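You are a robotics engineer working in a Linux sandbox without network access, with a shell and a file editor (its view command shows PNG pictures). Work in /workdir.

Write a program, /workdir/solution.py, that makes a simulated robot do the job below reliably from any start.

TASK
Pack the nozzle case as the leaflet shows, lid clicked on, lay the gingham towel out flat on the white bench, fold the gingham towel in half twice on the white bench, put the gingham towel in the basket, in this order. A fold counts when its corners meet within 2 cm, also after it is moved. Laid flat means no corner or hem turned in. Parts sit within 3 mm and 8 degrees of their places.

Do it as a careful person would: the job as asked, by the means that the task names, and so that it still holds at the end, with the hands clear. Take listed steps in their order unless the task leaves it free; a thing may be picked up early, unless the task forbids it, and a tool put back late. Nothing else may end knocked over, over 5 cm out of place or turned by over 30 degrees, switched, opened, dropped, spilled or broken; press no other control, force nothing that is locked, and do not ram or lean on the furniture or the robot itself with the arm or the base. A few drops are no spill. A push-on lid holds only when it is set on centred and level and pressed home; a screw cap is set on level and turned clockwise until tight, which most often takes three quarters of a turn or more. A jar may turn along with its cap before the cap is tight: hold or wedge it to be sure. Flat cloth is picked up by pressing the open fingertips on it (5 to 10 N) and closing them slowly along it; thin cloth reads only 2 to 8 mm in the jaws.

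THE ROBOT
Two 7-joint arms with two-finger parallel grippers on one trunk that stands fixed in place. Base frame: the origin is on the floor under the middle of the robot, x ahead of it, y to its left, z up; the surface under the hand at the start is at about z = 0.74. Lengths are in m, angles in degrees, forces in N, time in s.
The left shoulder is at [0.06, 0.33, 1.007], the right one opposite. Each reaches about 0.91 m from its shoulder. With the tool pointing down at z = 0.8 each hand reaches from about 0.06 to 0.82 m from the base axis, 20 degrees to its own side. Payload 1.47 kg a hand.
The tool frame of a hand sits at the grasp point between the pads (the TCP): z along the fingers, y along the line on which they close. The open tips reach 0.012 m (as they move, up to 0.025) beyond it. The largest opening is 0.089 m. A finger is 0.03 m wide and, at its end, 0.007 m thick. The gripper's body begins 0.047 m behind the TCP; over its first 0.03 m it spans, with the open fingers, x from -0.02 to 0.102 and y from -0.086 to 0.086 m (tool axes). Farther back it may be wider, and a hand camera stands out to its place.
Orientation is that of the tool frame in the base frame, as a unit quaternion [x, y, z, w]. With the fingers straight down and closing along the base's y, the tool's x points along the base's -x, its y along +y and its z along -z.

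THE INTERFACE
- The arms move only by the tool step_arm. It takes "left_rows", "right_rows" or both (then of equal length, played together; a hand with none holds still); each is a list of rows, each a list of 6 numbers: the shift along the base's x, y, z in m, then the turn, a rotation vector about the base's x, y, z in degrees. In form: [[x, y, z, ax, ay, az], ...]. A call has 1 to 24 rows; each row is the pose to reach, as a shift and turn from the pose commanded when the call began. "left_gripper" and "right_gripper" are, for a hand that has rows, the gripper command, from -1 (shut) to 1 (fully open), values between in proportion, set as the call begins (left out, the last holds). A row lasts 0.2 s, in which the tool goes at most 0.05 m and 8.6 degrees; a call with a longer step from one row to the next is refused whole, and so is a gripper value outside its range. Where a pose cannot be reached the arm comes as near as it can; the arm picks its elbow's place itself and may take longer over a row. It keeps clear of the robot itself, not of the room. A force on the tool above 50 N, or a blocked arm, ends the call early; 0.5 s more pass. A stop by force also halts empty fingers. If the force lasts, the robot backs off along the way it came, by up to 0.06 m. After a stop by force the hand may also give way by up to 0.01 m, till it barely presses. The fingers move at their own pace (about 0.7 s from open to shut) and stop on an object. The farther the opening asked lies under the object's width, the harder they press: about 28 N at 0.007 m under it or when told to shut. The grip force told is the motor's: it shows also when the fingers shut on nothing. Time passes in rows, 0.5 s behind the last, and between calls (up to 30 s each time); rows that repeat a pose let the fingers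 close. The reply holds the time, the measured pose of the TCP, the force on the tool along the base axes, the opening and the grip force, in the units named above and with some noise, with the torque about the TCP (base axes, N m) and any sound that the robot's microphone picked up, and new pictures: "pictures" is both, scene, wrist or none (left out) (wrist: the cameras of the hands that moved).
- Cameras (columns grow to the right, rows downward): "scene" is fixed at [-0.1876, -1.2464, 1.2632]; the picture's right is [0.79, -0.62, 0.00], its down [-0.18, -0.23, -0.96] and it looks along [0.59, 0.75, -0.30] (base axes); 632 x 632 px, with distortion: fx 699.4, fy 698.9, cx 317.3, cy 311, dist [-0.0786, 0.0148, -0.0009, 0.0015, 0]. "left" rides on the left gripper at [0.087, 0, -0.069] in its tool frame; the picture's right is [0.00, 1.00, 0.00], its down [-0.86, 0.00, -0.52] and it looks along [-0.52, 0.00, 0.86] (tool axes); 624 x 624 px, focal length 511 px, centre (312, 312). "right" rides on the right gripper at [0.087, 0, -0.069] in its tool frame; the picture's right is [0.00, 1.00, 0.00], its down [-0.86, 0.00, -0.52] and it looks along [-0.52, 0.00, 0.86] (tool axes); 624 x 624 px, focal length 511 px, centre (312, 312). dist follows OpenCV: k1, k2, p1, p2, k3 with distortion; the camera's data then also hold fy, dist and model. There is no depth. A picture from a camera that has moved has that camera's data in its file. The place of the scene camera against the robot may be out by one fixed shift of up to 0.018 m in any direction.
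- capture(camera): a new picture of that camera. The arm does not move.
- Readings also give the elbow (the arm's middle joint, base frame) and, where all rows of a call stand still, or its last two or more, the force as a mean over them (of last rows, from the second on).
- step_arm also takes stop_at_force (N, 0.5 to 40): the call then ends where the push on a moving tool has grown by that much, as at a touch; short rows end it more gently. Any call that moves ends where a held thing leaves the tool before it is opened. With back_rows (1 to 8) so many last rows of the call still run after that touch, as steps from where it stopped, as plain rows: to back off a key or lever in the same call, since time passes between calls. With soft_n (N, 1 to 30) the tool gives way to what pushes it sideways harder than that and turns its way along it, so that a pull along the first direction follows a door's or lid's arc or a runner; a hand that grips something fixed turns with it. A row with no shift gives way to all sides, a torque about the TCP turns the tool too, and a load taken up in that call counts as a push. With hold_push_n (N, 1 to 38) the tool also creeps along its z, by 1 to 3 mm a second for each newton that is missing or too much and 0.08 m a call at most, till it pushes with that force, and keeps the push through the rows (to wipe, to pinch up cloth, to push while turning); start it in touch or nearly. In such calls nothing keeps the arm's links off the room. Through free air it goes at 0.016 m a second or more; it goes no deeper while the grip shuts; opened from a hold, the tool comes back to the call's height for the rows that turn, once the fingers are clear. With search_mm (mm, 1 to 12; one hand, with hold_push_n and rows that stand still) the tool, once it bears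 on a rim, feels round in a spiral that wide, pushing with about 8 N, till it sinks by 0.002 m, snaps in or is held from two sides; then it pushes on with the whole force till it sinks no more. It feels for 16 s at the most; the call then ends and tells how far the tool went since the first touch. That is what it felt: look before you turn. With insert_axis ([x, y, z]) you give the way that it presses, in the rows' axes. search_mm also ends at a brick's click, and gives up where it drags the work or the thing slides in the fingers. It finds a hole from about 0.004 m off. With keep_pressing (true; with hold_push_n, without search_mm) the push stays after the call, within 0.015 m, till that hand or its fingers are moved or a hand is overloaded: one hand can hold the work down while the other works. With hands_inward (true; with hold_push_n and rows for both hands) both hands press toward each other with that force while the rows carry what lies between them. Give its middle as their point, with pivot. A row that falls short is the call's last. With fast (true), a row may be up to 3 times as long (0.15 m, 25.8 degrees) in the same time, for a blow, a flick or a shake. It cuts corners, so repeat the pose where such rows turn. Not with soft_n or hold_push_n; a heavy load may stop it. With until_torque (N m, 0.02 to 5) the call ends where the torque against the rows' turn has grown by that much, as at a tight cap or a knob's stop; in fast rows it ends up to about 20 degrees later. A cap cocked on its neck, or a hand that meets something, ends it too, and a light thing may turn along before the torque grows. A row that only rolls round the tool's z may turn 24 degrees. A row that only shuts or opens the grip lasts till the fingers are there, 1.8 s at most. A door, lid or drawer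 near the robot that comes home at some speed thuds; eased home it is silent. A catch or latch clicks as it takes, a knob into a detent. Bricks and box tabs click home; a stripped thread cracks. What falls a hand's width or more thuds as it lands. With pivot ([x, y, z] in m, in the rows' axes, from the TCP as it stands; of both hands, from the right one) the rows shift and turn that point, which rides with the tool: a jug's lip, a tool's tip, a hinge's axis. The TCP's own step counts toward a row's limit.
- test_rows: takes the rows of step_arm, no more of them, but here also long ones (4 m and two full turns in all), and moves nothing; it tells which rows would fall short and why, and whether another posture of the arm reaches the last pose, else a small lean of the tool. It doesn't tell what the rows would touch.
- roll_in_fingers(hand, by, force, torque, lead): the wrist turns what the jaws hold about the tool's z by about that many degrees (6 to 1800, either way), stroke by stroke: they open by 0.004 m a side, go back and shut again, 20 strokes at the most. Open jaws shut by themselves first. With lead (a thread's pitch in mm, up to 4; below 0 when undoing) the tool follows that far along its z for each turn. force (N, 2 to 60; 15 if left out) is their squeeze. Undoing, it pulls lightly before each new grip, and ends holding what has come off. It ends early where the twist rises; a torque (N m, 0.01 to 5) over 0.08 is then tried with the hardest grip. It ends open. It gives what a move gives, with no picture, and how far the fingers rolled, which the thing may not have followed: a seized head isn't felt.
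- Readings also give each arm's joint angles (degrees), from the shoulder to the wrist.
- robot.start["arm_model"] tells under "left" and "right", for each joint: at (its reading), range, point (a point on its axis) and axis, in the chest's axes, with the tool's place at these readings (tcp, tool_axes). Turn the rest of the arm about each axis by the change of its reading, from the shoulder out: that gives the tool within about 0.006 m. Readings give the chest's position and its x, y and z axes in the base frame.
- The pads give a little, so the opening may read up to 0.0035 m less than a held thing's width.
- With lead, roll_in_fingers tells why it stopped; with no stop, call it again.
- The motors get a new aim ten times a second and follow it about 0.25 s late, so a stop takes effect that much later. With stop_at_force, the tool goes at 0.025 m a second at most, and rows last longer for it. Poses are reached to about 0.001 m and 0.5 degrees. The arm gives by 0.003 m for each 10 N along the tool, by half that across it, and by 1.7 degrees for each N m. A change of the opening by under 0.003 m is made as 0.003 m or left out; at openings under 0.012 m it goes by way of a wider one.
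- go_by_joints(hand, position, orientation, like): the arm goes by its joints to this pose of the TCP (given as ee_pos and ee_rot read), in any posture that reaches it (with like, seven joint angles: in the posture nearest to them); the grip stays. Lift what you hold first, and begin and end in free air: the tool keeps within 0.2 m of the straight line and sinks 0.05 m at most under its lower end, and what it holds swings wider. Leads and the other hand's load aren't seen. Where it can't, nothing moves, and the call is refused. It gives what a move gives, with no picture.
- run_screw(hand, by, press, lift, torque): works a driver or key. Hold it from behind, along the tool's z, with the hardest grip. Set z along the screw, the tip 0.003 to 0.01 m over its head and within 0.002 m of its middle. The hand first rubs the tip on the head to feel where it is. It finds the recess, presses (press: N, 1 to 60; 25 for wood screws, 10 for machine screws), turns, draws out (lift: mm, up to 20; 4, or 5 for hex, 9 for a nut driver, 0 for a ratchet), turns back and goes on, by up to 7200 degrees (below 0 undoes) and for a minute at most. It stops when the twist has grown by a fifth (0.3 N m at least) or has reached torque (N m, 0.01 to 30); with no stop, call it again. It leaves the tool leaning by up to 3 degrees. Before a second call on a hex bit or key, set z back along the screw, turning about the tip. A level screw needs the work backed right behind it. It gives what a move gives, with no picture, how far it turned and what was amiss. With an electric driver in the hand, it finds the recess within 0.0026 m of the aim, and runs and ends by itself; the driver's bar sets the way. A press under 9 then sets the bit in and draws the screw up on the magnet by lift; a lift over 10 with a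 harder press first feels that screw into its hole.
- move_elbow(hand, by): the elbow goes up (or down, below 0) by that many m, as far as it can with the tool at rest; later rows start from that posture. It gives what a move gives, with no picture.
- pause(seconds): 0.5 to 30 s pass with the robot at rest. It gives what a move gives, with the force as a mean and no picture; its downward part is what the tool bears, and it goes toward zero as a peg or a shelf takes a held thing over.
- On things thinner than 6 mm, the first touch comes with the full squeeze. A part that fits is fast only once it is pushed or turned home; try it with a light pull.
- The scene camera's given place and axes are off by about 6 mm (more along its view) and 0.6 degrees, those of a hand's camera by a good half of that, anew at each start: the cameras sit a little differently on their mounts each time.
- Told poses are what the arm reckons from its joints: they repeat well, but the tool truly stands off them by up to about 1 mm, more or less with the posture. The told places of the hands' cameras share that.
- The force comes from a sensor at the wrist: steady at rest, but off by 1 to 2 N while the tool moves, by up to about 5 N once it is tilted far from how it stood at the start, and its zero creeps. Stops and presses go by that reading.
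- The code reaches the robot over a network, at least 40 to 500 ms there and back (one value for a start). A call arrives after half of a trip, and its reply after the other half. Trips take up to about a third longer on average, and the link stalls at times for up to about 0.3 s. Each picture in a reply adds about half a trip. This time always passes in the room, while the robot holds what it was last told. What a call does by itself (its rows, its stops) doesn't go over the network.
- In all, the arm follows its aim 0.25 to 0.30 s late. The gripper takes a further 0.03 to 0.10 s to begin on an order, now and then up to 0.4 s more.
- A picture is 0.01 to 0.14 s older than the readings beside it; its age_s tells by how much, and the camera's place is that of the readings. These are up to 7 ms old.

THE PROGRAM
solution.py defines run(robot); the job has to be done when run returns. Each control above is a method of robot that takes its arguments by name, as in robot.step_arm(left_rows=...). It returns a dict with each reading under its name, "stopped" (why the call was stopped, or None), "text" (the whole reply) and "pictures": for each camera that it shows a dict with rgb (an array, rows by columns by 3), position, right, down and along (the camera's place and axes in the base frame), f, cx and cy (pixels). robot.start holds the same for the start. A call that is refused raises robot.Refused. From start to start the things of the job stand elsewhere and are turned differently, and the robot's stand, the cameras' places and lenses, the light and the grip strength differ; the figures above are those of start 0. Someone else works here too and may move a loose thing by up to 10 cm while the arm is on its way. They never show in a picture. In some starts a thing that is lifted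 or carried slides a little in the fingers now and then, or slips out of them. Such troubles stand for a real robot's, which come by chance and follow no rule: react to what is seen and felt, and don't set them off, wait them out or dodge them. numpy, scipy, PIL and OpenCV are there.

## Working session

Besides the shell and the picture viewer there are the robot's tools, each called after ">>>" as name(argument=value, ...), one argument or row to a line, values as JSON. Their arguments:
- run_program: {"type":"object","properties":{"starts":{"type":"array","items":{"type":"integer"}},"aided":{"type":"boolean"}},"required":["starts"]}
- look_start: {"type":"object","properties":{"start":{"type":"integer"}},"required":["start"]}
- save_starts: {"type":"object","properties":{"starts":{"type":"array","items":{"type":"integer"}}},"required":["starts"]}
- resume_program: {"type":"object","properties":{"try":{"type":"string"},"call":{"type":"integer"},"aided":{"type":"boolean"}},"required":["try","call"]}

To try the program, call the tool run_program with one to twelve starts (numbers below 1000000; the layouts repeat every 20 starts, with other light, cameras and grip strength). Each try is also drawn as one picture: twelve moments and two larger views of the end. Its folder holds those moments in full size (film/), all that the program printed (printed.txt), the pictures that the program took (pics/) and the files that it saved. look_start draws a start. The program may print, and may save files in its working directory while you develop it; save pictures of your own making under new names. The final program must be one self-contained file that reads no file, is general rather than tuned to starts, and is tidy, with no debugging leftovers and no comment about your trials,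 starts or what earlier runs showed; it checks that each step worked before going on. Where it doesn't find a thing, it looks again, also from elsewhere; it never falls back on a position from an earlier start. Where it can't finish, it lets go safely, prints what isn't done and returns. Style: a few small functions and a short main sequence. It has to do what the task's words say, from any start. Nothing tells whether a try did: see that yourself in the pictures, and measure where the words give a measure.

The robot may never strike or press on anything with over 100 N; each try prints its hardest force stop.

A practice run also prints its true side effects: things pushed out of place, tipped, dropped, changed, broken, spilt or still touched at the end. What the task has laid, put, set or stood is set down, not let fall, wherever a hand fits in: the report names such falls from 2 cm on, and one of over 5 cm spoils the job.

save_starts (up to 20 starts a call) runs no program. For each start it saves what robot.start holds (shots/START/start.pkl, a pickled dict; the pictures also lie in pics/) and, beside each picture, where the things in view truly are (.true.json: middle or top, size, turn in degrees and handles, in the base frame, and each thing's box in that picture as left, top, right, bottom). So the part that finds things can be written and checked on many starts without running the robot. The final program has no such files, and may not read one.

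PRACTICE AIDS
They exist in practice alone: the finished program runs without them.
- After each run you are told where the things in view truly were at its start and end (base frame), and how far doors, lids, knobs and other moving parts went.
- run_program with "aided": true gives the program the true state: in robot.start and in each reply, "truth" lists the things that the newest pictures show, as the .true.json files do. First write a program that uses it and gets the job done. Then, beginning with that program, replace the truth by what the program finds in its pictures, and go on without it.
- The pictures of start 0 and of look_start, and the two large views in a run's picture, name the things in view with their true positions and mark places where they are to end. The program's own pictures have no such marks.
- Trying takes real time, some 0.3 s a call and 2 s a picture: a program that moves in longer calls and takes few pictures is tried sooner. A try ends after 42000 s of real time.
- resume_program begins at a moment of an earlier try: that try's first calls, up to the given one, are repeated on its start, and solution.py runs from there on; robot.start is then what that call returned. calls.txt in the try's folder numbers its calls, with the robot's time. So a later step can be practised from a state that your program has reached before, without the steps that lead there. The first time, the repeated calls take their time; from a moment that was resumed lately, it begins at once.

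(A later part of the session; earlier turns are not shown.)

>>> run_program(
  starts=[3032,3033,3034,3035,3036,3037,3038,3039,3040,3041,3042,3043],
  aided=false,
)

```text
start 3032: the program ran to its end; ended at 800 s after 418 calls; force stops 0; side effects: none; picture: runs/147_start3032/film.png
truly, at the start (base frame, m): nozzle case middle [0.605, -0.347, 0.76], turned -91.0 degrees; large piping nozzle middle [0.521, -0.281, 0.764], turned -91.0 degrees; large piping nozzle middle [0.455, -0.323, 0.764], turned -91.0 degrees; large piping nozzle middle [0.52, -0.367, 0.764], turned -91.0 degrees; large piping nozzle middle [0.454, -0.409, 0.764], turned -91.0 degrees; small piping nozzle middle [0.456, -0.28, 0.759], turned -91.0 degrees; small piping nozzle middle [0.52, -0.324, 0.759], turned -91.0 degrees; small piping nozzle middle [0.455, -0.366, 0.759], turned -91.0 degrees; small piping nozzle middle [0.519, -0.41, 0.759], turned -91.0 degrees; nozzle case lid middle [0.69, -0.348, 0.769], turned -91.0 degrees; gingham towel middle [0.554, -0.027, 0.762], its own corners [[0.541, -0.003, 0.741], [0.623, -0.15, 0.745], [0.474, -0.132, 0.741], [0.517, 0.143, 0.761]], 21% lying open; white bench top [0.696, -0.005, 0.74], turned -90.0 degrees; draining tray middle [0.565, -0.346, 0.744], turned -91.0 degrees
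truly, at the end (base frame, m): nozzle case middle [0.617, -0.345, 0.76], turned -90.0 degrees; large piping nozzle middle [0.628, -0.289, 0.776], turned -90.0 degrees; large piping nozzle middle [0.628, -0.326, 0.776], turned -86.0 degrees; large piping nozzle middle [0.628, -0.363, 0.776], turned -88.0 degrees; large piping nozzle middle [0.628, -0.401, 0.776], turned -91.0 degrees; small piping nozzle middle [0.602, -0.328, 0.771], turned -90.0 degrees; small piping nozzle middle [0.602, -0.4, 0.771], turned -91.0 degrees; small piping nozzle middle [0.602, -0.364, 0.771], turned -90.0 degrees; small piping nozzle middle [0.602, -0.29, 0.771], turned -90.0 degrees; nozzle case lid middle [0.617, -0.345, 0.777], turned -90.0 degrees; gingham towel middle [0.531, 0.403, 0.749], its own corners [[0.645, 0.336, 0.758], [0.637, 0.344, 0.758], [0.65, 0.341, 0.746], [0.65, 0.338, 0.759]], 26% lying open; white bench top [0.696, -0.005, 0.74], turned -90.0 degrees; basket top [0.534, 0.402, 0.745], turned -83.0 degrees; draining tray middle [0.567, -0.345, 0.744], turned -91.0 degrees; basket middle [0.534, 0.402, 0.762], turned -83.0 degrees; nozzle leaflet middle [0.863, -0.004, 0.873], turned -85.0 degrees
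The case is packed and shut, and the towel lies folded in the basket.

start 3033: the program ran to its end; ended at 669 s after 419 calls; force stops 0; side effects: none; picture: runs/147_start3033/film.png
truly, at the start (base frame, m): nozzle case middle [0.453, -0.385, 0.76], turned -93.0 degrees; large piping nozzle middle [0.372, -0.316, 0.764], turned -93.0 degrees; large piping nozzle middle [0.305, -0.355, 0.764], turned -93.0 degrees; large piping nozzle middle [0.367, -0.402, 0.764], turned -93.0 degrees; large piping nozzle middle [0.3, -0.441, 0.764], turned -93.0 degrees; small piping nozzle middle [0.307, -0.312, 0.759], turned -93.0 degrees; small piping nozzle middle [0.37, -0.359, 0.759], turned -93.0 degrees; small piping nozzle middle [0.302, -0.398, 0.759], turned -93.0 degrees; small piping nozzle middle [0.365, -0.445, 0.759], turned -93.0 degrees; nozzle case lid middle [0.538, -0.39, 0.769], turned -93.0 degrees; gingham towel middle [0.404, -0.027, 0.762], its own corners [[0.391, -0.002, 0.741], [0.473, -0.15, 0.745], [0.324, -0.132, 0.741], [0.367, 0.143, 0.761]], 21% lying open; white bench top [0.546, -0.005, 0.74], turned -90.0 degrees; basket top [0.399, 0.371, 0.745], turned -89.0 degrees; draining tray middle [0.413, -0.383, 0.744], turned -93.0 degrees; nozzle leaflet middle [0.716, -0.041, 0.873], turned -84.0 degrees
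truly, at the end (base frame, m): nozzle case middle [0.461, -0.387, 0.76], turned -93.0 degrees; large piping nozzle middle [0.476, -0.331, 0.776], turned -90.0 degrees; large piping nozzle middle [0.474, -0.368, 0.776], turned -91.0 degrees; large piping nozzle middle [0.472, -0.405, 0.776], turned -90.0 degrees; large piping nozzle middle [0.47, -0.443, 0.776], turned -93.0 degrees; small piping nozzle middle [0.446, -0.405, 0.771], turned -93.0 degrees; small piping nozzle middle [0.45, -0.33, 0.771], turned -93.0 degrees; small piping nozzle middle [0.444, -0.441, 0.771], turned -94.0 degrees; small piping nozzle middle [0.448, -0.367, 0.771], turned -93.0 degrees; nozzle case lid middle [0.461, -0.387, 0.776], turned -93.0 degrees; gingham towel middle [0.388, 0.372, 0.749], its own corners [[0.5, 0.299, 0.754], [0.502, 0.304, 0.755], [0.504, 0.303, 0.746], [0.504, 0.302, 0.754]], 26% lying open; white bench top [0.546, -0.005, 0.74], turned -90.0 degrees; basket top [0.399, 0.371, 0.745], turned -89.0 degrees; nozzle leaflet middle [0.716, -0.041, 0.873], turned -84.0 degrees; draining tray middle [0.416, -0.383, 0.744], turned -93.0 degrees; basket middle [0.399, 0.371, 0.762], turned -89.0 degrees
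The case is packed and shut, and the towel lies folded in the basket.

start 3034: the program ran to its end; ended at 810 s after 444 calls; force stops 0; side effects: none; picture: runs/147_start3034/film.png
truly, at the start (base frame, m): nozzle case middle [0.651, -0.28, 0.76], turned -90.0 degrees; large piping nozzle middle [0.566, -0.216, 0.764], turned -90.0 degrees; large piping nozzle middle [0.501, -0.259, 0.764], turned -90.0 degrees; large piping nozzle middle [0.566, -0.302, 0.764], turned -90.0 degrees; large piping nozzle middle [0.501, -0.345, 0.764], turned -90.0 degrees; small piping nozzle middle [0.501, -0.216, 0.759], turned -90.0 degrees; small piping nozzle middle [0.566, -0.259, 0.759], turned -90.0 degrees; small piping nozzle middle [0.501, -0.302, 0.759], turned -90.0 degrees; small piping nozzle middle [0.566, -0.345, 0.759], turned -90.0 degrees; nozzle case lid middle [0.736, -0.28, 0.769], turned -90.0 degrees; gingham towel middle [0.604, 0.073, 0.762], its own corners [[0.591, 0.097, 0.741], [0.673, -0.05, 0.745], [0.524, -0.032, 0.741], [0.567, 0.243, 0.761]], 21% lying open; white bench top [0.746, 0.095, 0.74], turned -90.0 degrees; basket top [0.591, 0.497, 0.745], turned -88.0 degrees
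truly, at the end (base frame, m): nozzle case middle [0.664, -0.275, 0.76], turned -89.0 degrees; large piping nozzle middle [0.674, -0.219, 0.776], turned -89.0 degrees; large piping nozzle middle [0.675, -0.256, 0.776], turned -87.0 degrees; large piping nozzle middle [0.677, -0.33, 0.776], turned -90.0 degrees; large piping nozzle middle [0.676, -0.293, 0.776], turned -88.0 degrees; small piping nozzle middle [0.648, -0.22, 0.771], turned -90.0 degrees; small piping nozzle middle [0.649, -0.257, 0.771], turned -89.0 degrees; small piping nozzle middle [0.65, -0.293, 0.771], turned -89.0 degrees; small piping nozzle middle [0.651, -0.331, 0.771], turned -90.0 degrees; nozzle case lid middle [0.664, -0.275, 0.776], turned -89.0 degrees; gingham towel middle [0.58, 0.508, 0.749], its own corners [[0.693, 0.43, 0.757], [0.696, 0.445, 0.755], [0.687, 0.426, 0.749], [0.69, 0.427, 0.756]], 25% lying open; white bench top [0.746, 0.095, 0.74], turned -90.0 degrees; basket top [0.591, 0.497, 0.745], turned -88.0 degrees; draining tray middle [0.617, -0.279, 0.744], turned -90.0 degrees; basket middle [0.591, 0.497, 0.762], turned -88.0 degrees
The case is packed and shut, and the towel lies folded in the basket.

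start 3035: the program ran to its end; ended at 793 s after 403 calls; force stops 0; side effects: none; picture: runs/147_start3035/film.png
truly, at the start (base frame, m): nozzle case middle [0.501, -0.28, 0.76], turned -90.0 degrees; large piping nozzle middle [0.416, -0.216, 0.764], turned -90.0 degrees; large piping nozzle middle [0.351, -0.259, 0.764], turned -90.0 degrees; large piping nozzle middle [0.416, -0.302, 0.764], turned -90.0 degrees; large piping nozzle middle [0.351, -0.345, 0.764], turned -90.0 degrees; small piping nozzle middle [0.351, -0.216, 0.759], turned -90.0 degrees; small piping nozzle middle [0.416, -0.259, 0.759], turned -90.0 degrees; small piping nozzle middle [0.351, -0.302, 0.759], turned -90.0 degrees; small piping nozzle middle [0.416, -0.345, 0.759], turned -90.0 degrees; nozzle case lid middle [0.586, -0.28, 0.769], turned -90.0 degrees; gingham towel middle [0.454, 0.073, 0.762], its own corners [[0.441, 0.097, 0.741], [0.523, -0.05, 0.745], [0.374, -0.032, 0.741], [0.417, 0.243, 0.761]], 21% lying open; white bench top [0.596, 0.095, 0.74], turned -90.0 degrees; draining tray middle [0.461, -0.28, 0.744], turned -90.0 degrees; nozzle leaflet middle [0.813, 0.062, 0.873], turned -88.0 degrees
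truly, at the end (base frame, m): nozzle case middle [0.509, -0.281, 0.76], turned -90.0 degrees; large piping nozzle middle [0.52, -0.225, 0.776], turned -90.0 degrees; large piping nozzle middle [0.52, -0.262, 0.776], turned -88.0 degrees; large piping nozzle middle [0.521, -0.299, 0.776], turned -89.0 degrees; large piping nozzle middle [0.521, -0.337, 0.776], turned -89.0 degrees; small piping nozzle middle [0.494, -0.226, 0.771], turned -89.0 degrees; small piping nozzle middle [0.495, -0.264, 0.771], turned -89.0 degrees; small piping nozzle middle [0.495, -0.301, 0.771], turned -90.0 degrees; small piping nozzle middle [0.495, -0.337, 0.771], turned -90.0 degrees; nozzle case lid middle [0.509, -0.281, 0.777], turned -90.0 degrees; gingham towel middle [0.455, 0.474, 0.752], its own corners [[0.551, 0.397, 0.754], [0.56, 0.416, 0.752], [0.541, 0.389, 0.747], [0.537, 0.389, 0.756]], 23% lying open; white bench top [0.596, 0.095, 0.74], turned -90.0 degrees; basket top [0.471, 0.496, 0.745], turned -87.0 degrees; draining tray middle [0.462, -0.281, 0.744], turned -90.0 degrees; basket middle [0.471, 0.496, 0.762], turned -87.0 degrees; nozzle leaflet middle [0.813, 0.062, 0.873], turned -88.0 degrees
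The case is packed and shut, and the towel lies folded in the basket.

start 3036: the program ran to its end; ended at 726 s after 434 calls; force stops 0; side effects: none; picture: runs/147_start3036/film.png
truly, at the start (base frame, m): nozzle case middle [0.601, -0.38, 0.76], turned -90.0 degrees; large piping nozzle middle [0.516, -0.316, 0.764], turned -90.0 degrees; large piping nozzle middle [0.451, -0.359, 0.764], turned -90.0 degrees; large piping nozzle middle [0.516, -0.402, 0.764], turned -90.0 degrees; large piping nozzle middle [0.451, -0.445, 0.764], turned -90.0 degrees; small piping nozzle middle [0.451, -0.316, 0.759], turned -90.0 degrees; small piping nozzle middle [0.516, -0.359, 0.759], turned -90.0 degrees; small piping nozzle middle [0.451, -0.402, 0.759], turned -90.0 degrees; small piping nozzle middle [0.516, -0.445, 0.759], turned -90.0 degrees; nozzle case lid middle [0.686, -0.38, 0.769], turned -90.0 degrees; gingham towel middle [0.554, -0.027, 0.762], its own corners [[0.541, -0.003, 0.741], [0.623, -0.15, 0.745], [0.474, -0.132, 0.741], [0.517, 0.143, 0.761]], 21% lying open; white bench top [0.696, -0.005, 0.74], turned -90.0 degrees; draining tray middle [0.561, -0.38, 0.744], turned -90.0 degrees; basket middle [0.541, 0.351, 0.762], turned -99.0 degrees
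truly, at the end (base frame, m): nozzle case middle [0.619, -0.382, 0.76], turned -90.0 degrees; large piping nozzle middle [0.631, -0.326, 0.776], turned -91.0 degrees; large piping nozzle middle [0.631, -0.363, 0.776], turned -90.0 degrees; large piping nozzle middle [0.631, -0.4, 0.776], turned -88.0 degrees; large piping nozzle middle [0.631, -0.437, 0.776], turned -90.0 degrees; small piping nozzle middle [0.605, -0.326, 0.771], turned -90.0 degrees; small piping nozzle middle [0.605, -0.363, 0.771], turned -91.0 degrees; small piping nozzle middle [0.605, -0.438, 0.771], turned -91.0 degrees; small piping nozzle middle [0.606, -0.4, 0.771], turned -90.0 degrees; nozzle case lid middle [0.619, -0.382, 0.776], turned -90.0 degrees; gingham towel middle [0.531, 0.351, 0.749], its own corners [[0.626, 0.256, 0.755], [0.629, 0.262, 0.755], [0.627, 0.258, 0.746], [0.631, 0.257, 0.755]], 25% lying open; white bench top [0.696, -0.005, 0.74], turned -90.0 degrees; basket top [0.541, 0.351, 0.745], turned -99.0 degrees; draining tray middle [0.575, -0.384, 0.744], turned -90.0 degrees; basket middle [0.541, 0.351, 0.762], turned -99.0 degrees
The case is packed and shut, and the towel lies folded in the basket.

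start 3037: the program ran to its end; ended at 622 s after 368 calls; force stops 0; side effects: none; picture: runs/147_start3037/film.png
truly, at the start (base frame, m): nozzle case middle [0.552, -0.269, 0.76], turned -89.0 degrees; large piping nozzle middle [0.466, -0.206, 0.764], turned -89.0 degrees; large piping nozzle middle [0.402, -0.25, 0.764], turned -89.0 degrees; large piping nozzle middle [0.467, -0.292, 0.764], turned -89.0 degrees; large piping nozzle middle [0.403, -0.336, 0.764], turned -89.0 degrees; small piping nozzle middle [0.401, -0.207, 0.759], turned -89.0 degrees; small piping nozzle middle [0.467, -0.249, 0.759], turned -89.0 degrees; small piping nozzle middle [0.402, -0.293, 0.759], turned -89.0 degrees; small piping nozzle middle [0.468, -0.335, 0.759], turned -89.0 degrees; nozzle case lid middle [0.637, -0.268, 0.769], turned -89.0 degrees; gingham towel middle [0.504, 0.073, 0.762], its own corners [[0.491, 0.097, 0.741], [0.573, -0.05, 0.745], [0.424, -0.032, 0.741], [0.467, 0.243, 0.761]], 21% lying open; white bench top [0.646, 0.095, 0.74], turned -90.0 degrees; draining tray middle [0.512, -0.27, 0.744], turned -89.0 degrees
truly, at the end (base frame, m): nozzle case middle [0.557, -0.268, 0.76], turned -89.0 degrees; large piping nozzle middle [0.568, -0.211, 0.776], turned -89.0 degrees; large piping nozzle middle [0.57, -0.323, 0.776], turned -90.0 degrees; large piping nozzle middle [0.569, -0.285, 0.776], turned -85.0 degrees; large piping nozzle middle [0.569, -0.248, 0.776], turned -85.0 degrees; small piping nozzle middle [0.541, -0.212, 0.771], turned -90.0 degrees; small piping nozzle middle [0.545, -0.323, 0.771], turned -89.0 degrees; small piping nozzle middle [0.543, -0.25, 0.771], turned -89.0 degrees;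 small piping nozzle middle [0.544, -0.286, 0.771], turned -90.0 degrees; nozzle case lid middle [0.557, -0.268, 0.776], turned -89.0 degrees; gingham towel middle [0.49, 0.463, 0.749], its own corners [[0.602, 0.385, 0.753], [0.603, 0.392, 0.753], [0.599, 0.391, 0.749], [0.601, 0.388, 0.751]], 25% lying open; white bench top [0.646, 0.095, 0.74], turned -90.0 degrees; basket top [0.499, 0.455, 0.745], turned -88.0 degrees; draining tray middle [0.515, -0.269, 0.744], turned -89.0 degrees; basket middle [0.499, 0.455, 0.762], turned -88.0 degrees
The case is packed and shut, and the towel lies folded in the basket.

start 3038: the program ran to its end; ended at 2123 s after 1204 calls; force stops 0; side effects: none; picture: runs/147_start3038/film.png
truly, at the start (base frame, m): nozzle case middle [0.45, -0.24, 0.76], turned -89.0 degrees; large piping nozzle middle [0.365, -0.176, 0.764], turned -89.0 degrees; large piping nozzle middle [0.3, -0.22, 0.764], turned -89.0 degrees; large piping nozzle middle [0.366, -0.262, 0.764], turned -89.0 degrees; large piping nozzle middle [0.301, -0.306, 0.764], turned -89.0 degrees; small piping nozzle middle [0.3, -0.177, 0.759], turned -89.0 degrees; small piping nozzle middle [0.365, -0.219, 0.759], turned -89.0 degrees; small piping nozzle middle [0.301, -0.263, 0.759], turned -89.0 degrees; small piping nozzle middle [0.366, -0.305, 0.759], turned -89.0 degrees; nozzle case lid middle [0.535, -0.239, 0.769], turned -89.0 degrees; gingham towel middle [0.404, 0.123, 0.762], its own corners [[0.391, 0.148, 0.741], [0.473, 0.0, 0.745], [0.324, 0.018, 0.741], [0.367, 0.293, 0.761]], 21% lying open; white bench top [0.546, 0.145, 0.74], turned -90.0 degrees; basket top [0.413, 0.528, 0.745], turned -89.0 degrees;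 draining tray middle [0.41, -0.24, 0.744], turned -89.0 degrees; nozzle leaflet middle [0.714, 0.114, 0.873], turned -99.0 degrees; basket middle [0.413, 0.528, 0.762], turned -89.0 degrees
truly, at the end (base frame, m): nozzle case middle [0.454, -0.24, 0.76], turned -90.0 degrees; large piping nozzle middle [0.465, -0.184, 0.776], turned -89.0 degrees; large piping nozzle middle [0.466, -0.257, 0.776], turned -89.0 degrees; large piping nozzle middle [0.465, -0.22, 0.776], turned -86.0 degrees; large piping nozzle middle [0.466, -0.295, 0.776], turned -89.0 degrees; small piping nozzle middle [0.439, -0.258, 0.771], turned -89.0 degrees; small piping nozzle middle [0.44, -0.222, 0.771], turned -89.0 degrees; small piping nozzle middle [0.439, -0.296, 0.771], turned -90.0 degrees; small piping nozzle middle [0.438, -0.185, 0.771], turned -89.0 degrees; nozzle case lid middle [0.454, -0.24, 0.776], turned -90.0 degrees; gingham towel middle [0.4, 0.106, 0.753], its own corners [[0.466, 0.041, 0.742], [0.338, 0.343, 0.751], [0.406, 0.189, 0.741], [0.403, -0.112, 0.759]], 41% lying open; white bench top [0.546, 0.145, 0.74], turned -90.0 degrees; basket top [0.413, 0.528, 0.745], turned -89.0 degrees; draining tray middle [0.412, -0.24, 0.744], turned -89.0 degrees; basket middle [0.413, 0.528, 0.762], turned -89.0 degrees; nozzle leaflet middle [0.714, 0.114, 0.873], turned -99.0 degrees
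Stopped: the towel does not lie flat. Not done: fold it twice, put it in the basket.

start 3039: the program ran to its end; ended at 734 s after 381 calls; force stops 0; side effects: none; picture: runs/147_start3039/film.png
truly, at the start (base frame, m): nozzle case middle [0.5, -0.282, 0.76], turned -89.0 degrees; large piping nozzle middle [0.414, -0.219, 0.764], turned -89.0 degrees; large piping nozzle middle [0.35, -0.263, 0.764], turned -89.0 degrees; large piping nozzle middle [0.416, -0.305, 0.764], turned -89.0 degrees; large piping nozzle middle [0.352, -0.349, 0.764], turned -89.0 degrees; small piping nozzle middle [0.349, -0.22, 0.759], turned -89.0 degrees; small piping nozzle middle [0.415, -0.262, 0.759], turned -89.0 degrees; small piping nozzle middle [0.351, -0.306, 0.759], turned -89.0 degrees; small piping nozzle middle [0.417, -0.348, 0.759], turned -89.0 degrees; nozzle case lid middle [0.585, -0.281, 0.769], turned -89.0 degrees; gingham towel middle [0.454, 0.073, 0.762], its own corners [[0.441, 0.097, 0.741], [0.523, -0.05, 0.745], [0.374, -0.032, 0.741], [0.417, 0.243, 0.761]], 21% lying open; white bench top [0.596, 0.095, 0.74], turned -90.0 degrees; basket top [0.451, 0.504, 0.745], turned -91.0 degrees; draining tray middle [0.46, -0.283, 0.744], turned -89.0 degrees
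truly, at the end (base frame, m): nozzle case middle [0.507, -0.281, 0.76], turned -90.0 degrees; large piping nozzle middle [0.519, -0.298, 0.776], turned -89.0 degrees; large piping nozzle middle [0.519, -0.261, 0.776], turned -88.0 degrees; large piping nozzle middle [0.518, -0.224, 0.776], turned -88.0 degrees; large piping nozzle middle [0.52, -0.337, 0.776], turned -89.0 degrees; small piping nozzle middle [0.494, -0.299, 0.771], turned -90.0 degrees; small piping nozzle middle [0.493, -0.336, 0.771], turned -89.0 degrees; small piping nozzle middle [0.493, -0.225, 0.771], turned -89.0 degrees; small piping nozzle middle [0.493, -0.263, 0.771], turned -89.0 degrees; nozzle case lid middle [0.507, -0.281, 0.777], turned -89.0 degrees; gingham towel middle [0.442, 0.508, 0.749], its own corners [[0.551, 0.427, 0.752], [0.55, 0.436, 0.753], [0.554, 0.432, 0.746], [0.554, 0.429, 0.751]], 25% lying open; basket top [0.451, 0.504, 0.745], turned -91.0 degrees; draining tray middle [0.462, -0.283, 0.744], turned -89.0 degrees; basket middle [0.451, 0.504, 0.762], turned -91.0 degrees; nozzle leaflet middle [0.786, 0.125, 0.873], turned -101.0 degrees
The case is packed and shut, and the towel lies folded in the basket.

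start 3040: the program ran to its end; ended at 599 s after 363 calls; force stops 0; side effects: none; picture: runs/147_start3040/film.png
truly, at the start (base frame, m): nozzle case middle [0.501, -0.333, 0.76], turned -76.0 degrees; large piping nozzle middle [0.403, -0.291, 0.764], turned -76.0 degrees; large piping nozzle middle [0.35, -0.348, 0.764], turned -76.0 degrees; large piping nozzle middle [0.424, -0.374, 0.764], turned -76.0 degrees; large piping nozzle middle [0.371, -0.431, 0.764], turned -76.0 degrees; small piping nozzle middle [0.34, -0.306, 0.759], turned -76.0 degrees; small piping nozzle middle [0.413, -0.332, 0.759], turned -76.0 degrees; small piping nozzle middle [0.361, -0.39, 0.759], turned -76.0 degrees; small piping nozzle middle [0.434, -0.416, 0.759], turned -76.0 degrees; nozzle case lid middle [0.584, -0.312, 0.769], turned -76.0 degrees; gingham towel middle [0.454, 0.023, 0.762], its own corners [[0.441, 0.047, 0.741], [0.523, -0.1, 0.745], [0.374, -0.082, 0.741], [0.417, 0.193, 0.761]], 21% lying open; white bench top [0.596, 0.045, 0.74], turned -90.0 degrees; basket top [0.435, 0.471, 0.745], turned -93.0 degrees; draining tray middle [0.462, -0.342, 0.744], turned -76.0 degrees
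truly, at the end (base frame, m): nozzle case middle [0.509, -0.327, 0.76], turned -75.0 degrees; large piping nozzle middle [0.524, -0.341, 0.776], turned -73.0 degrees; large piping nozzle middle [0.515, -0.306, 0.776], turned -70.0 degrees; large piping nozzle middle [0.505, -0.27, 0.776], turned -74.0 degrees; large piping nozzle middle [0.534, -0.377, 0.776], turned -76.0 degrees; small piping nozzle middle [0.481, -0.277, 0.771], turned -76.0 degrees; small piping nozzle middle [0.509, -0.384, 0.771], turned -76.0 degrees; small piping nozzle middle [0.49, -0.313, 0.771], turned -75.0 degrees; small piping nozzle middle [0.5, -0.348, 0.771], turned -76.0 degrees; nozzle case lid middle [0.509, -0.327, 0.776], turned -75.0 degrees; gingham towel middle [0.419, 0.477, 0.748], its own corners [[0.525, 0.394, 0.751], [0.527, 0.402, 0.752], [0.529, 0.398, 0.746], [0.529, 0.395, 0.75]], 26% lying open; white bench top [0.596, 0.045, 0.74], turned -90.0 degrees; basket top [0.435, 0.471, 0.745], turned -93.0 degrees; draining tray middle [0.466, -0.342, 0.744], turned -76.0 degrees; basket middle [0.435, 0.471, 0.762], turned -93.0 degrees; nozzle leaflet middle [0.783, 0.086, 0.873], turned -85.0 degrees
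The case is packed and shut, and the towel lies folded in the basket.

start 3041: the program ran to its end; ended at 626 s after 384 calls; force stops 0; side effects: none; picture: runs/147_start3041/film.png
truly, at the start (base frame, m): nozzle case middle [0.554, -0.339, 0.76], turned -91.0 degrees; large piping nozzle middle [0.471, -0.272, 0.764], turned -91.0 degrees; large piping nozzle middle [0.405, -0.313, 0.764], turned -91.0 degrees; large piping nozzle middle [0.469, -0.358, 0.764], turned -91.0 degrees; large piping nozzle middle [0.403, -0.399, 0.764], turned -91.0 degrees; small piping nozzle middle [0.406, -0.27, 0.759], turned -91.0 degrees; small piping nozzle middle [0.47, -0.315, 0.759], turned -91.0 degrees; small piping nozzle middle [0.404, -0.356, 0.759], turned -91.0 degrees; small piping nozzle middle [0.468, -0.401, 0.759], turned -91.0 degrees; nozzle case lid middle [0.639, -0.341, 0.769], turned -91.0 degrees; gingham towel middle [0.504, 0.023, 0.762], its own corners [[0.491, 0.048, 0.741], [0.573, -0.1, 0.745], [0.424, -0.082, 0.741], [0.467, 0.193, 0.761]], 21% lying open; white bench top [0.646, 0.045, 0.74], turned -90.0 degrees; draining tray middle [0.514, -0.338, 0.744], turned -91.0 degrees; nozzle leaflet middle [0.842, 0.038, 0.873], turned -80.0 degrees; basket middle [0.503, 0.457, 0.762], turned -90.0 degrees
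truly, at the end (base frame, m): nozzle case middle [0.561, -0.338, 0.76], turned -91.0 degrees; large piping nozzle middle [0.573, -0.355, 0.776], turned -88.0 degrees; large piping nozzle middle [0.574, -0.281, 0.776], turned -89.0 degrees; large piping nozzle middle [0.573, -0.318, 0.776], turned -86.0 degrees; large piping nozzle middle [0.573, -0.393, 0.776], turned -91.0 degrees; small piping nozzle middle [0.548, -0.282, 0.771], turned -91.0 degrees; small piping nozzle middle [0.547, -0.319, 0.771], turned -91.0 degrees; small piping nozzle middle [0.547, -0.393, 0.771], turned -91.0 degrees; small piping nozzle middle [0.547, -0.356, 0.771], turned -91.0 degrees; nozzle case lid middle [0.561, -0.337, 0.777], turned -91.0 degrees; gingham towel middle [0.496, 0.456, 0.75], its own corners [[0.607, 0.38, 0.755], [0.606, 0.385, 0.755], [0.607, 0.383, 0.746], [0.61, 0.381, 0.754]], 24% lying open; white bench top [0.646, 0.045, 0.74], turned -90.0 degrees; basket top [0.503, 0.457, 0.745], turned -90.0 degrees; draining tray middle [0.515, -0.338, 0.744], turned -91.0 degrees; basket middle [0.503, 0.457, 0.762], turned -90.0 degrees
The case is packed and shut, and the towel lies folded in the basket.

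start 3042: the program ran to its end; ended at 738 s after 420 calls; force stops 0; side effects: none; picture: runs/147_start3042/film.png
truly, at the start (base frame, m): nozzle case middle [0.554, -0.355, 0.76], turned -86.0 degrees; large piping nozzle middle [0.465, -0.297, 0.764], turned -86.0 degrees; large piping nozzle middle [0.403, -0.344, 0.764], turned -86.0 degrees; large piping nozzle middle [0.471, -0.382, 0.764], turned -86.0 degrees; large piping nozzle middle [0.409, -0.43, 0.764], turned -86.0 degrees; small piping nozzle middle [0.4, -0.301, 0.759], turned -86.0 degrees; small piping nozzle middle [0.468, -0.34, 0.759], turned -86.0 degrees; small piping nozzle middle [0.406, -0.387, 0.759], turned -86.0 degrees; small piping nozzle middle [0.474, -0.425, 0.759], turned -86.0 degrees; nozzle case lid middle [0.639, -0.349, 0.769], turned -86.0 degrees; gingham towel middle [0.504, 0.023, 0.762], its own corners [[0.491, 0.047, 0.741], [0.573, -0.1, 0.745], [0.424, -0.082, 0.741], [0.467, 0.193, 0.761]], 21% lying open; white bench top [0.646, 0.045, 0.74], turned -90.0 degrees; basket top [0.489, 0.397, 0.745], turned -79.0 degrees; basket middle [0.489, 0.397, 0.762], turned -79.0 degrees; nozzle leaflet middle [0.851, 0.082, 0.873], turned -89.0 degrees
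truly, at the end (base frame, m): nozzle case middle [0.563, -0.35, 0.76], turned -86.0 degrees; large piping nozzle middle [0.571, -0.294, 0.776], turned -79.0 degrees; large piping nozzle middle [0.573, -0.33, 0.776], turned -87.0 degrees; large piping nozzle middle [0.575, -0.367, 0.776], turned -85.0 degrees; large piping nozzle middle [0.578, -0.404, 0.776], turned -86.0 degrees; small piping nozzle middle [0.545, -0.295, 0.771], turned -86.0 degrees; small piping nozzle middle [0.548, -0.332, 0.771], turned -86.0 degrees; small piping nozzle middle [0.553, -0.407, 0.771], turned -86.0 degrees; small piping nozzle middle [0.549, -0.369, 0.771], turned -86.0 degrees; nozzle case lid middle [0.563, -0.35, 0.776], turned -86.0 degrees; gingham towel middle [0.473, 0.398, 0.749], its own corners [[0.594, 0.341, 0.755], [0.587, 0.349, 0.755], [0.598, 0.344, 0.746], [0.6, 0.342, 0.755]], 26% lying open; white bench top [0.646, 0.045, 0.74], turned -90.0 degrees; basket top [0.489, 0.397, 0.745], turned -79.0 degrees; draining tray middle [0.518, -0.357, 0.744], turned -86.0 degrees; basket middle [0.489, 0.397, 0.762], turned -79.0 degrees
The case is packed and shut, and the towel lies folded in the basket.

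start 3043: the program ran to its end; ended at 691 s after 444 calls; force stops 0; side effects: none; picture: runs/147_start3043/film.png
truly, at the start (base frame, m): nozzle case middle [0.501, -0.38, 0.76], turned -90.0 degrees; large piping nozzle middle [0.416, -0.316, 0.764], turned -90.0 degrees; large piping nozzle middle [0.351, -0.359, 0.764], turned -90.0 degrees; large piping nozzle middle [0.416, -0.402, 0.764], turned -90.0 degrees; large piping nozzle middle [0.351, -0.445, 0.764], turned -90.0 degrees; small piping nozzle middle [0.351, -0.316, 0.759], turned -90.0 degrees; small piping nozzle middle [0.416, -0.359, 0.759], turned -90.0 degrees; small piping nozzle middle [0.351, -0.402, 0.759], turned -90.0 degrees; small piping nozzle middle [0.416, -0.445, 0.759], turned -90.0 degrees; nozzle case lid middle [0.586, -0.38, 0.769], turned -90.0 degrees; gingham towel middle [0.454, -0.027, 0.762], its own corners [[0.441, -0.003, 0.741], [0.523, -0.15, 0.745], [0.374, -0.132, 0.741], [0.417, 0.143, 0.761]], 21% lying open; white bench top [0.596, -0.005, 0.74], turned -90.0 degrees; nozzle leaflet middle [0.792, 0.028, 0.873], turned -95.0 degrees
truly, at the end (base frame, m): nozzle case middle [0.51, -0.381, 0.76], turned -91.0 degrees; large piping nozzle middle [0.522, -0.325, 0.776], turned -89.0 degrees; large piping nozzle middle [0.522, -0.362, 0.776], turned -88.0 degrees; large piping nozzle middle [0.52, -0.438, 0.776], turned -90.0 degrees; large piping nozzle middle [0.521, -0.4, 0.776], turned -91.0 degrees; small piping nozzle middle [0.497, -0.326, 0.771], turned -90.0 degrees; small piping nozzle middle [0.496, -0.363, 0.771], turned -90.0 degrees; small piping nozzle middle [0.496, -0.4, 0.771], turned -90.0 degrees; small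 piping nozzle middle [0.494, -0.437, 0.771], turned -90.0 degrees; nozzle case lid middle [0.51, -0.381, 0.776], turned -91.0 degrees; gingham towel middle [0.446, 0.406, 0.751], its own corners [[0.559, 0.345, 0.762], [0.564, 0.366, 0.754], [0.552, 0.335, 0.75], [0.556, 0.338, 0.759]], 25% lying open; white bench top [0.596, -0.005, 0.74], turned -90.0 degrees; basket top [0.452, 0.423, 0.745], turned -82.0 degrees; draining tray middle [0.465, -0.38, 0.744], turned -90.0 degrees; basket middle [0.452, 0.423, 0.762], turned -82.0 degrees; nozzle leaflet middle [0.792, 0.028, 0.873], turned -95.0 degrees
The case is packed and shut, and the towel lies folded in the basket.
```

```bash
cd /workdir; python3 t_ev.py 147 2>&1 | tail -60; wc -l src/*.py
```

```text
3032 [307. 232. 312. 236.] s0.28 407 y26 0.11 twice [151. 237. 155. 237.]
3033 [307. 240. 319. 239.] s0.27 400 y8 0.07 twice [151. 239. 153. 241.]
3034 [307. 232. 311. 234.] s0.30 447 y37 -0.0 twice [148. 234. 154. 234.]
3035 [313. 240. 319. 237.] s0.26 401 y32 0.07 twice [144. 242. 153. 239.]
3036 [305. 235. 313. 232.] s0.21 412 y-21 -0.1 twice [149. 234. 153. 233.]
3037 [310. 238. 322. 238.] s0.27 363 y45 0.15 twice [148. 239. 158. 241.]
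3039 [308. 235. 317. 238.] s0.29 377 y49 0.04 twice [150. 234. 154. 238.]
3040 [311. 237. 318. 239.] s0.29 357 y61 0.16 twice [152. 239. 156. 243.]
3041 [302. 234. 312. 233.] s0.30 380 y51 -0.05 twice [147. 234. 151. 234.]
3042 [307. 237. 314. 236.] s0.26 405 y29 0.04 twice [151. 237. 155. 238.]
3043 [312. 239. 326. 234.] s0.27 384 y17 0.0 twice [152. 240. 159. 241.]
   91 src/a_head.py
  140 src/b_arms.py
  290 src/c_case.py
  136 src/d_see.py
  614 src/e_towel.py
   28 src/z_main.py
 1299 total
```

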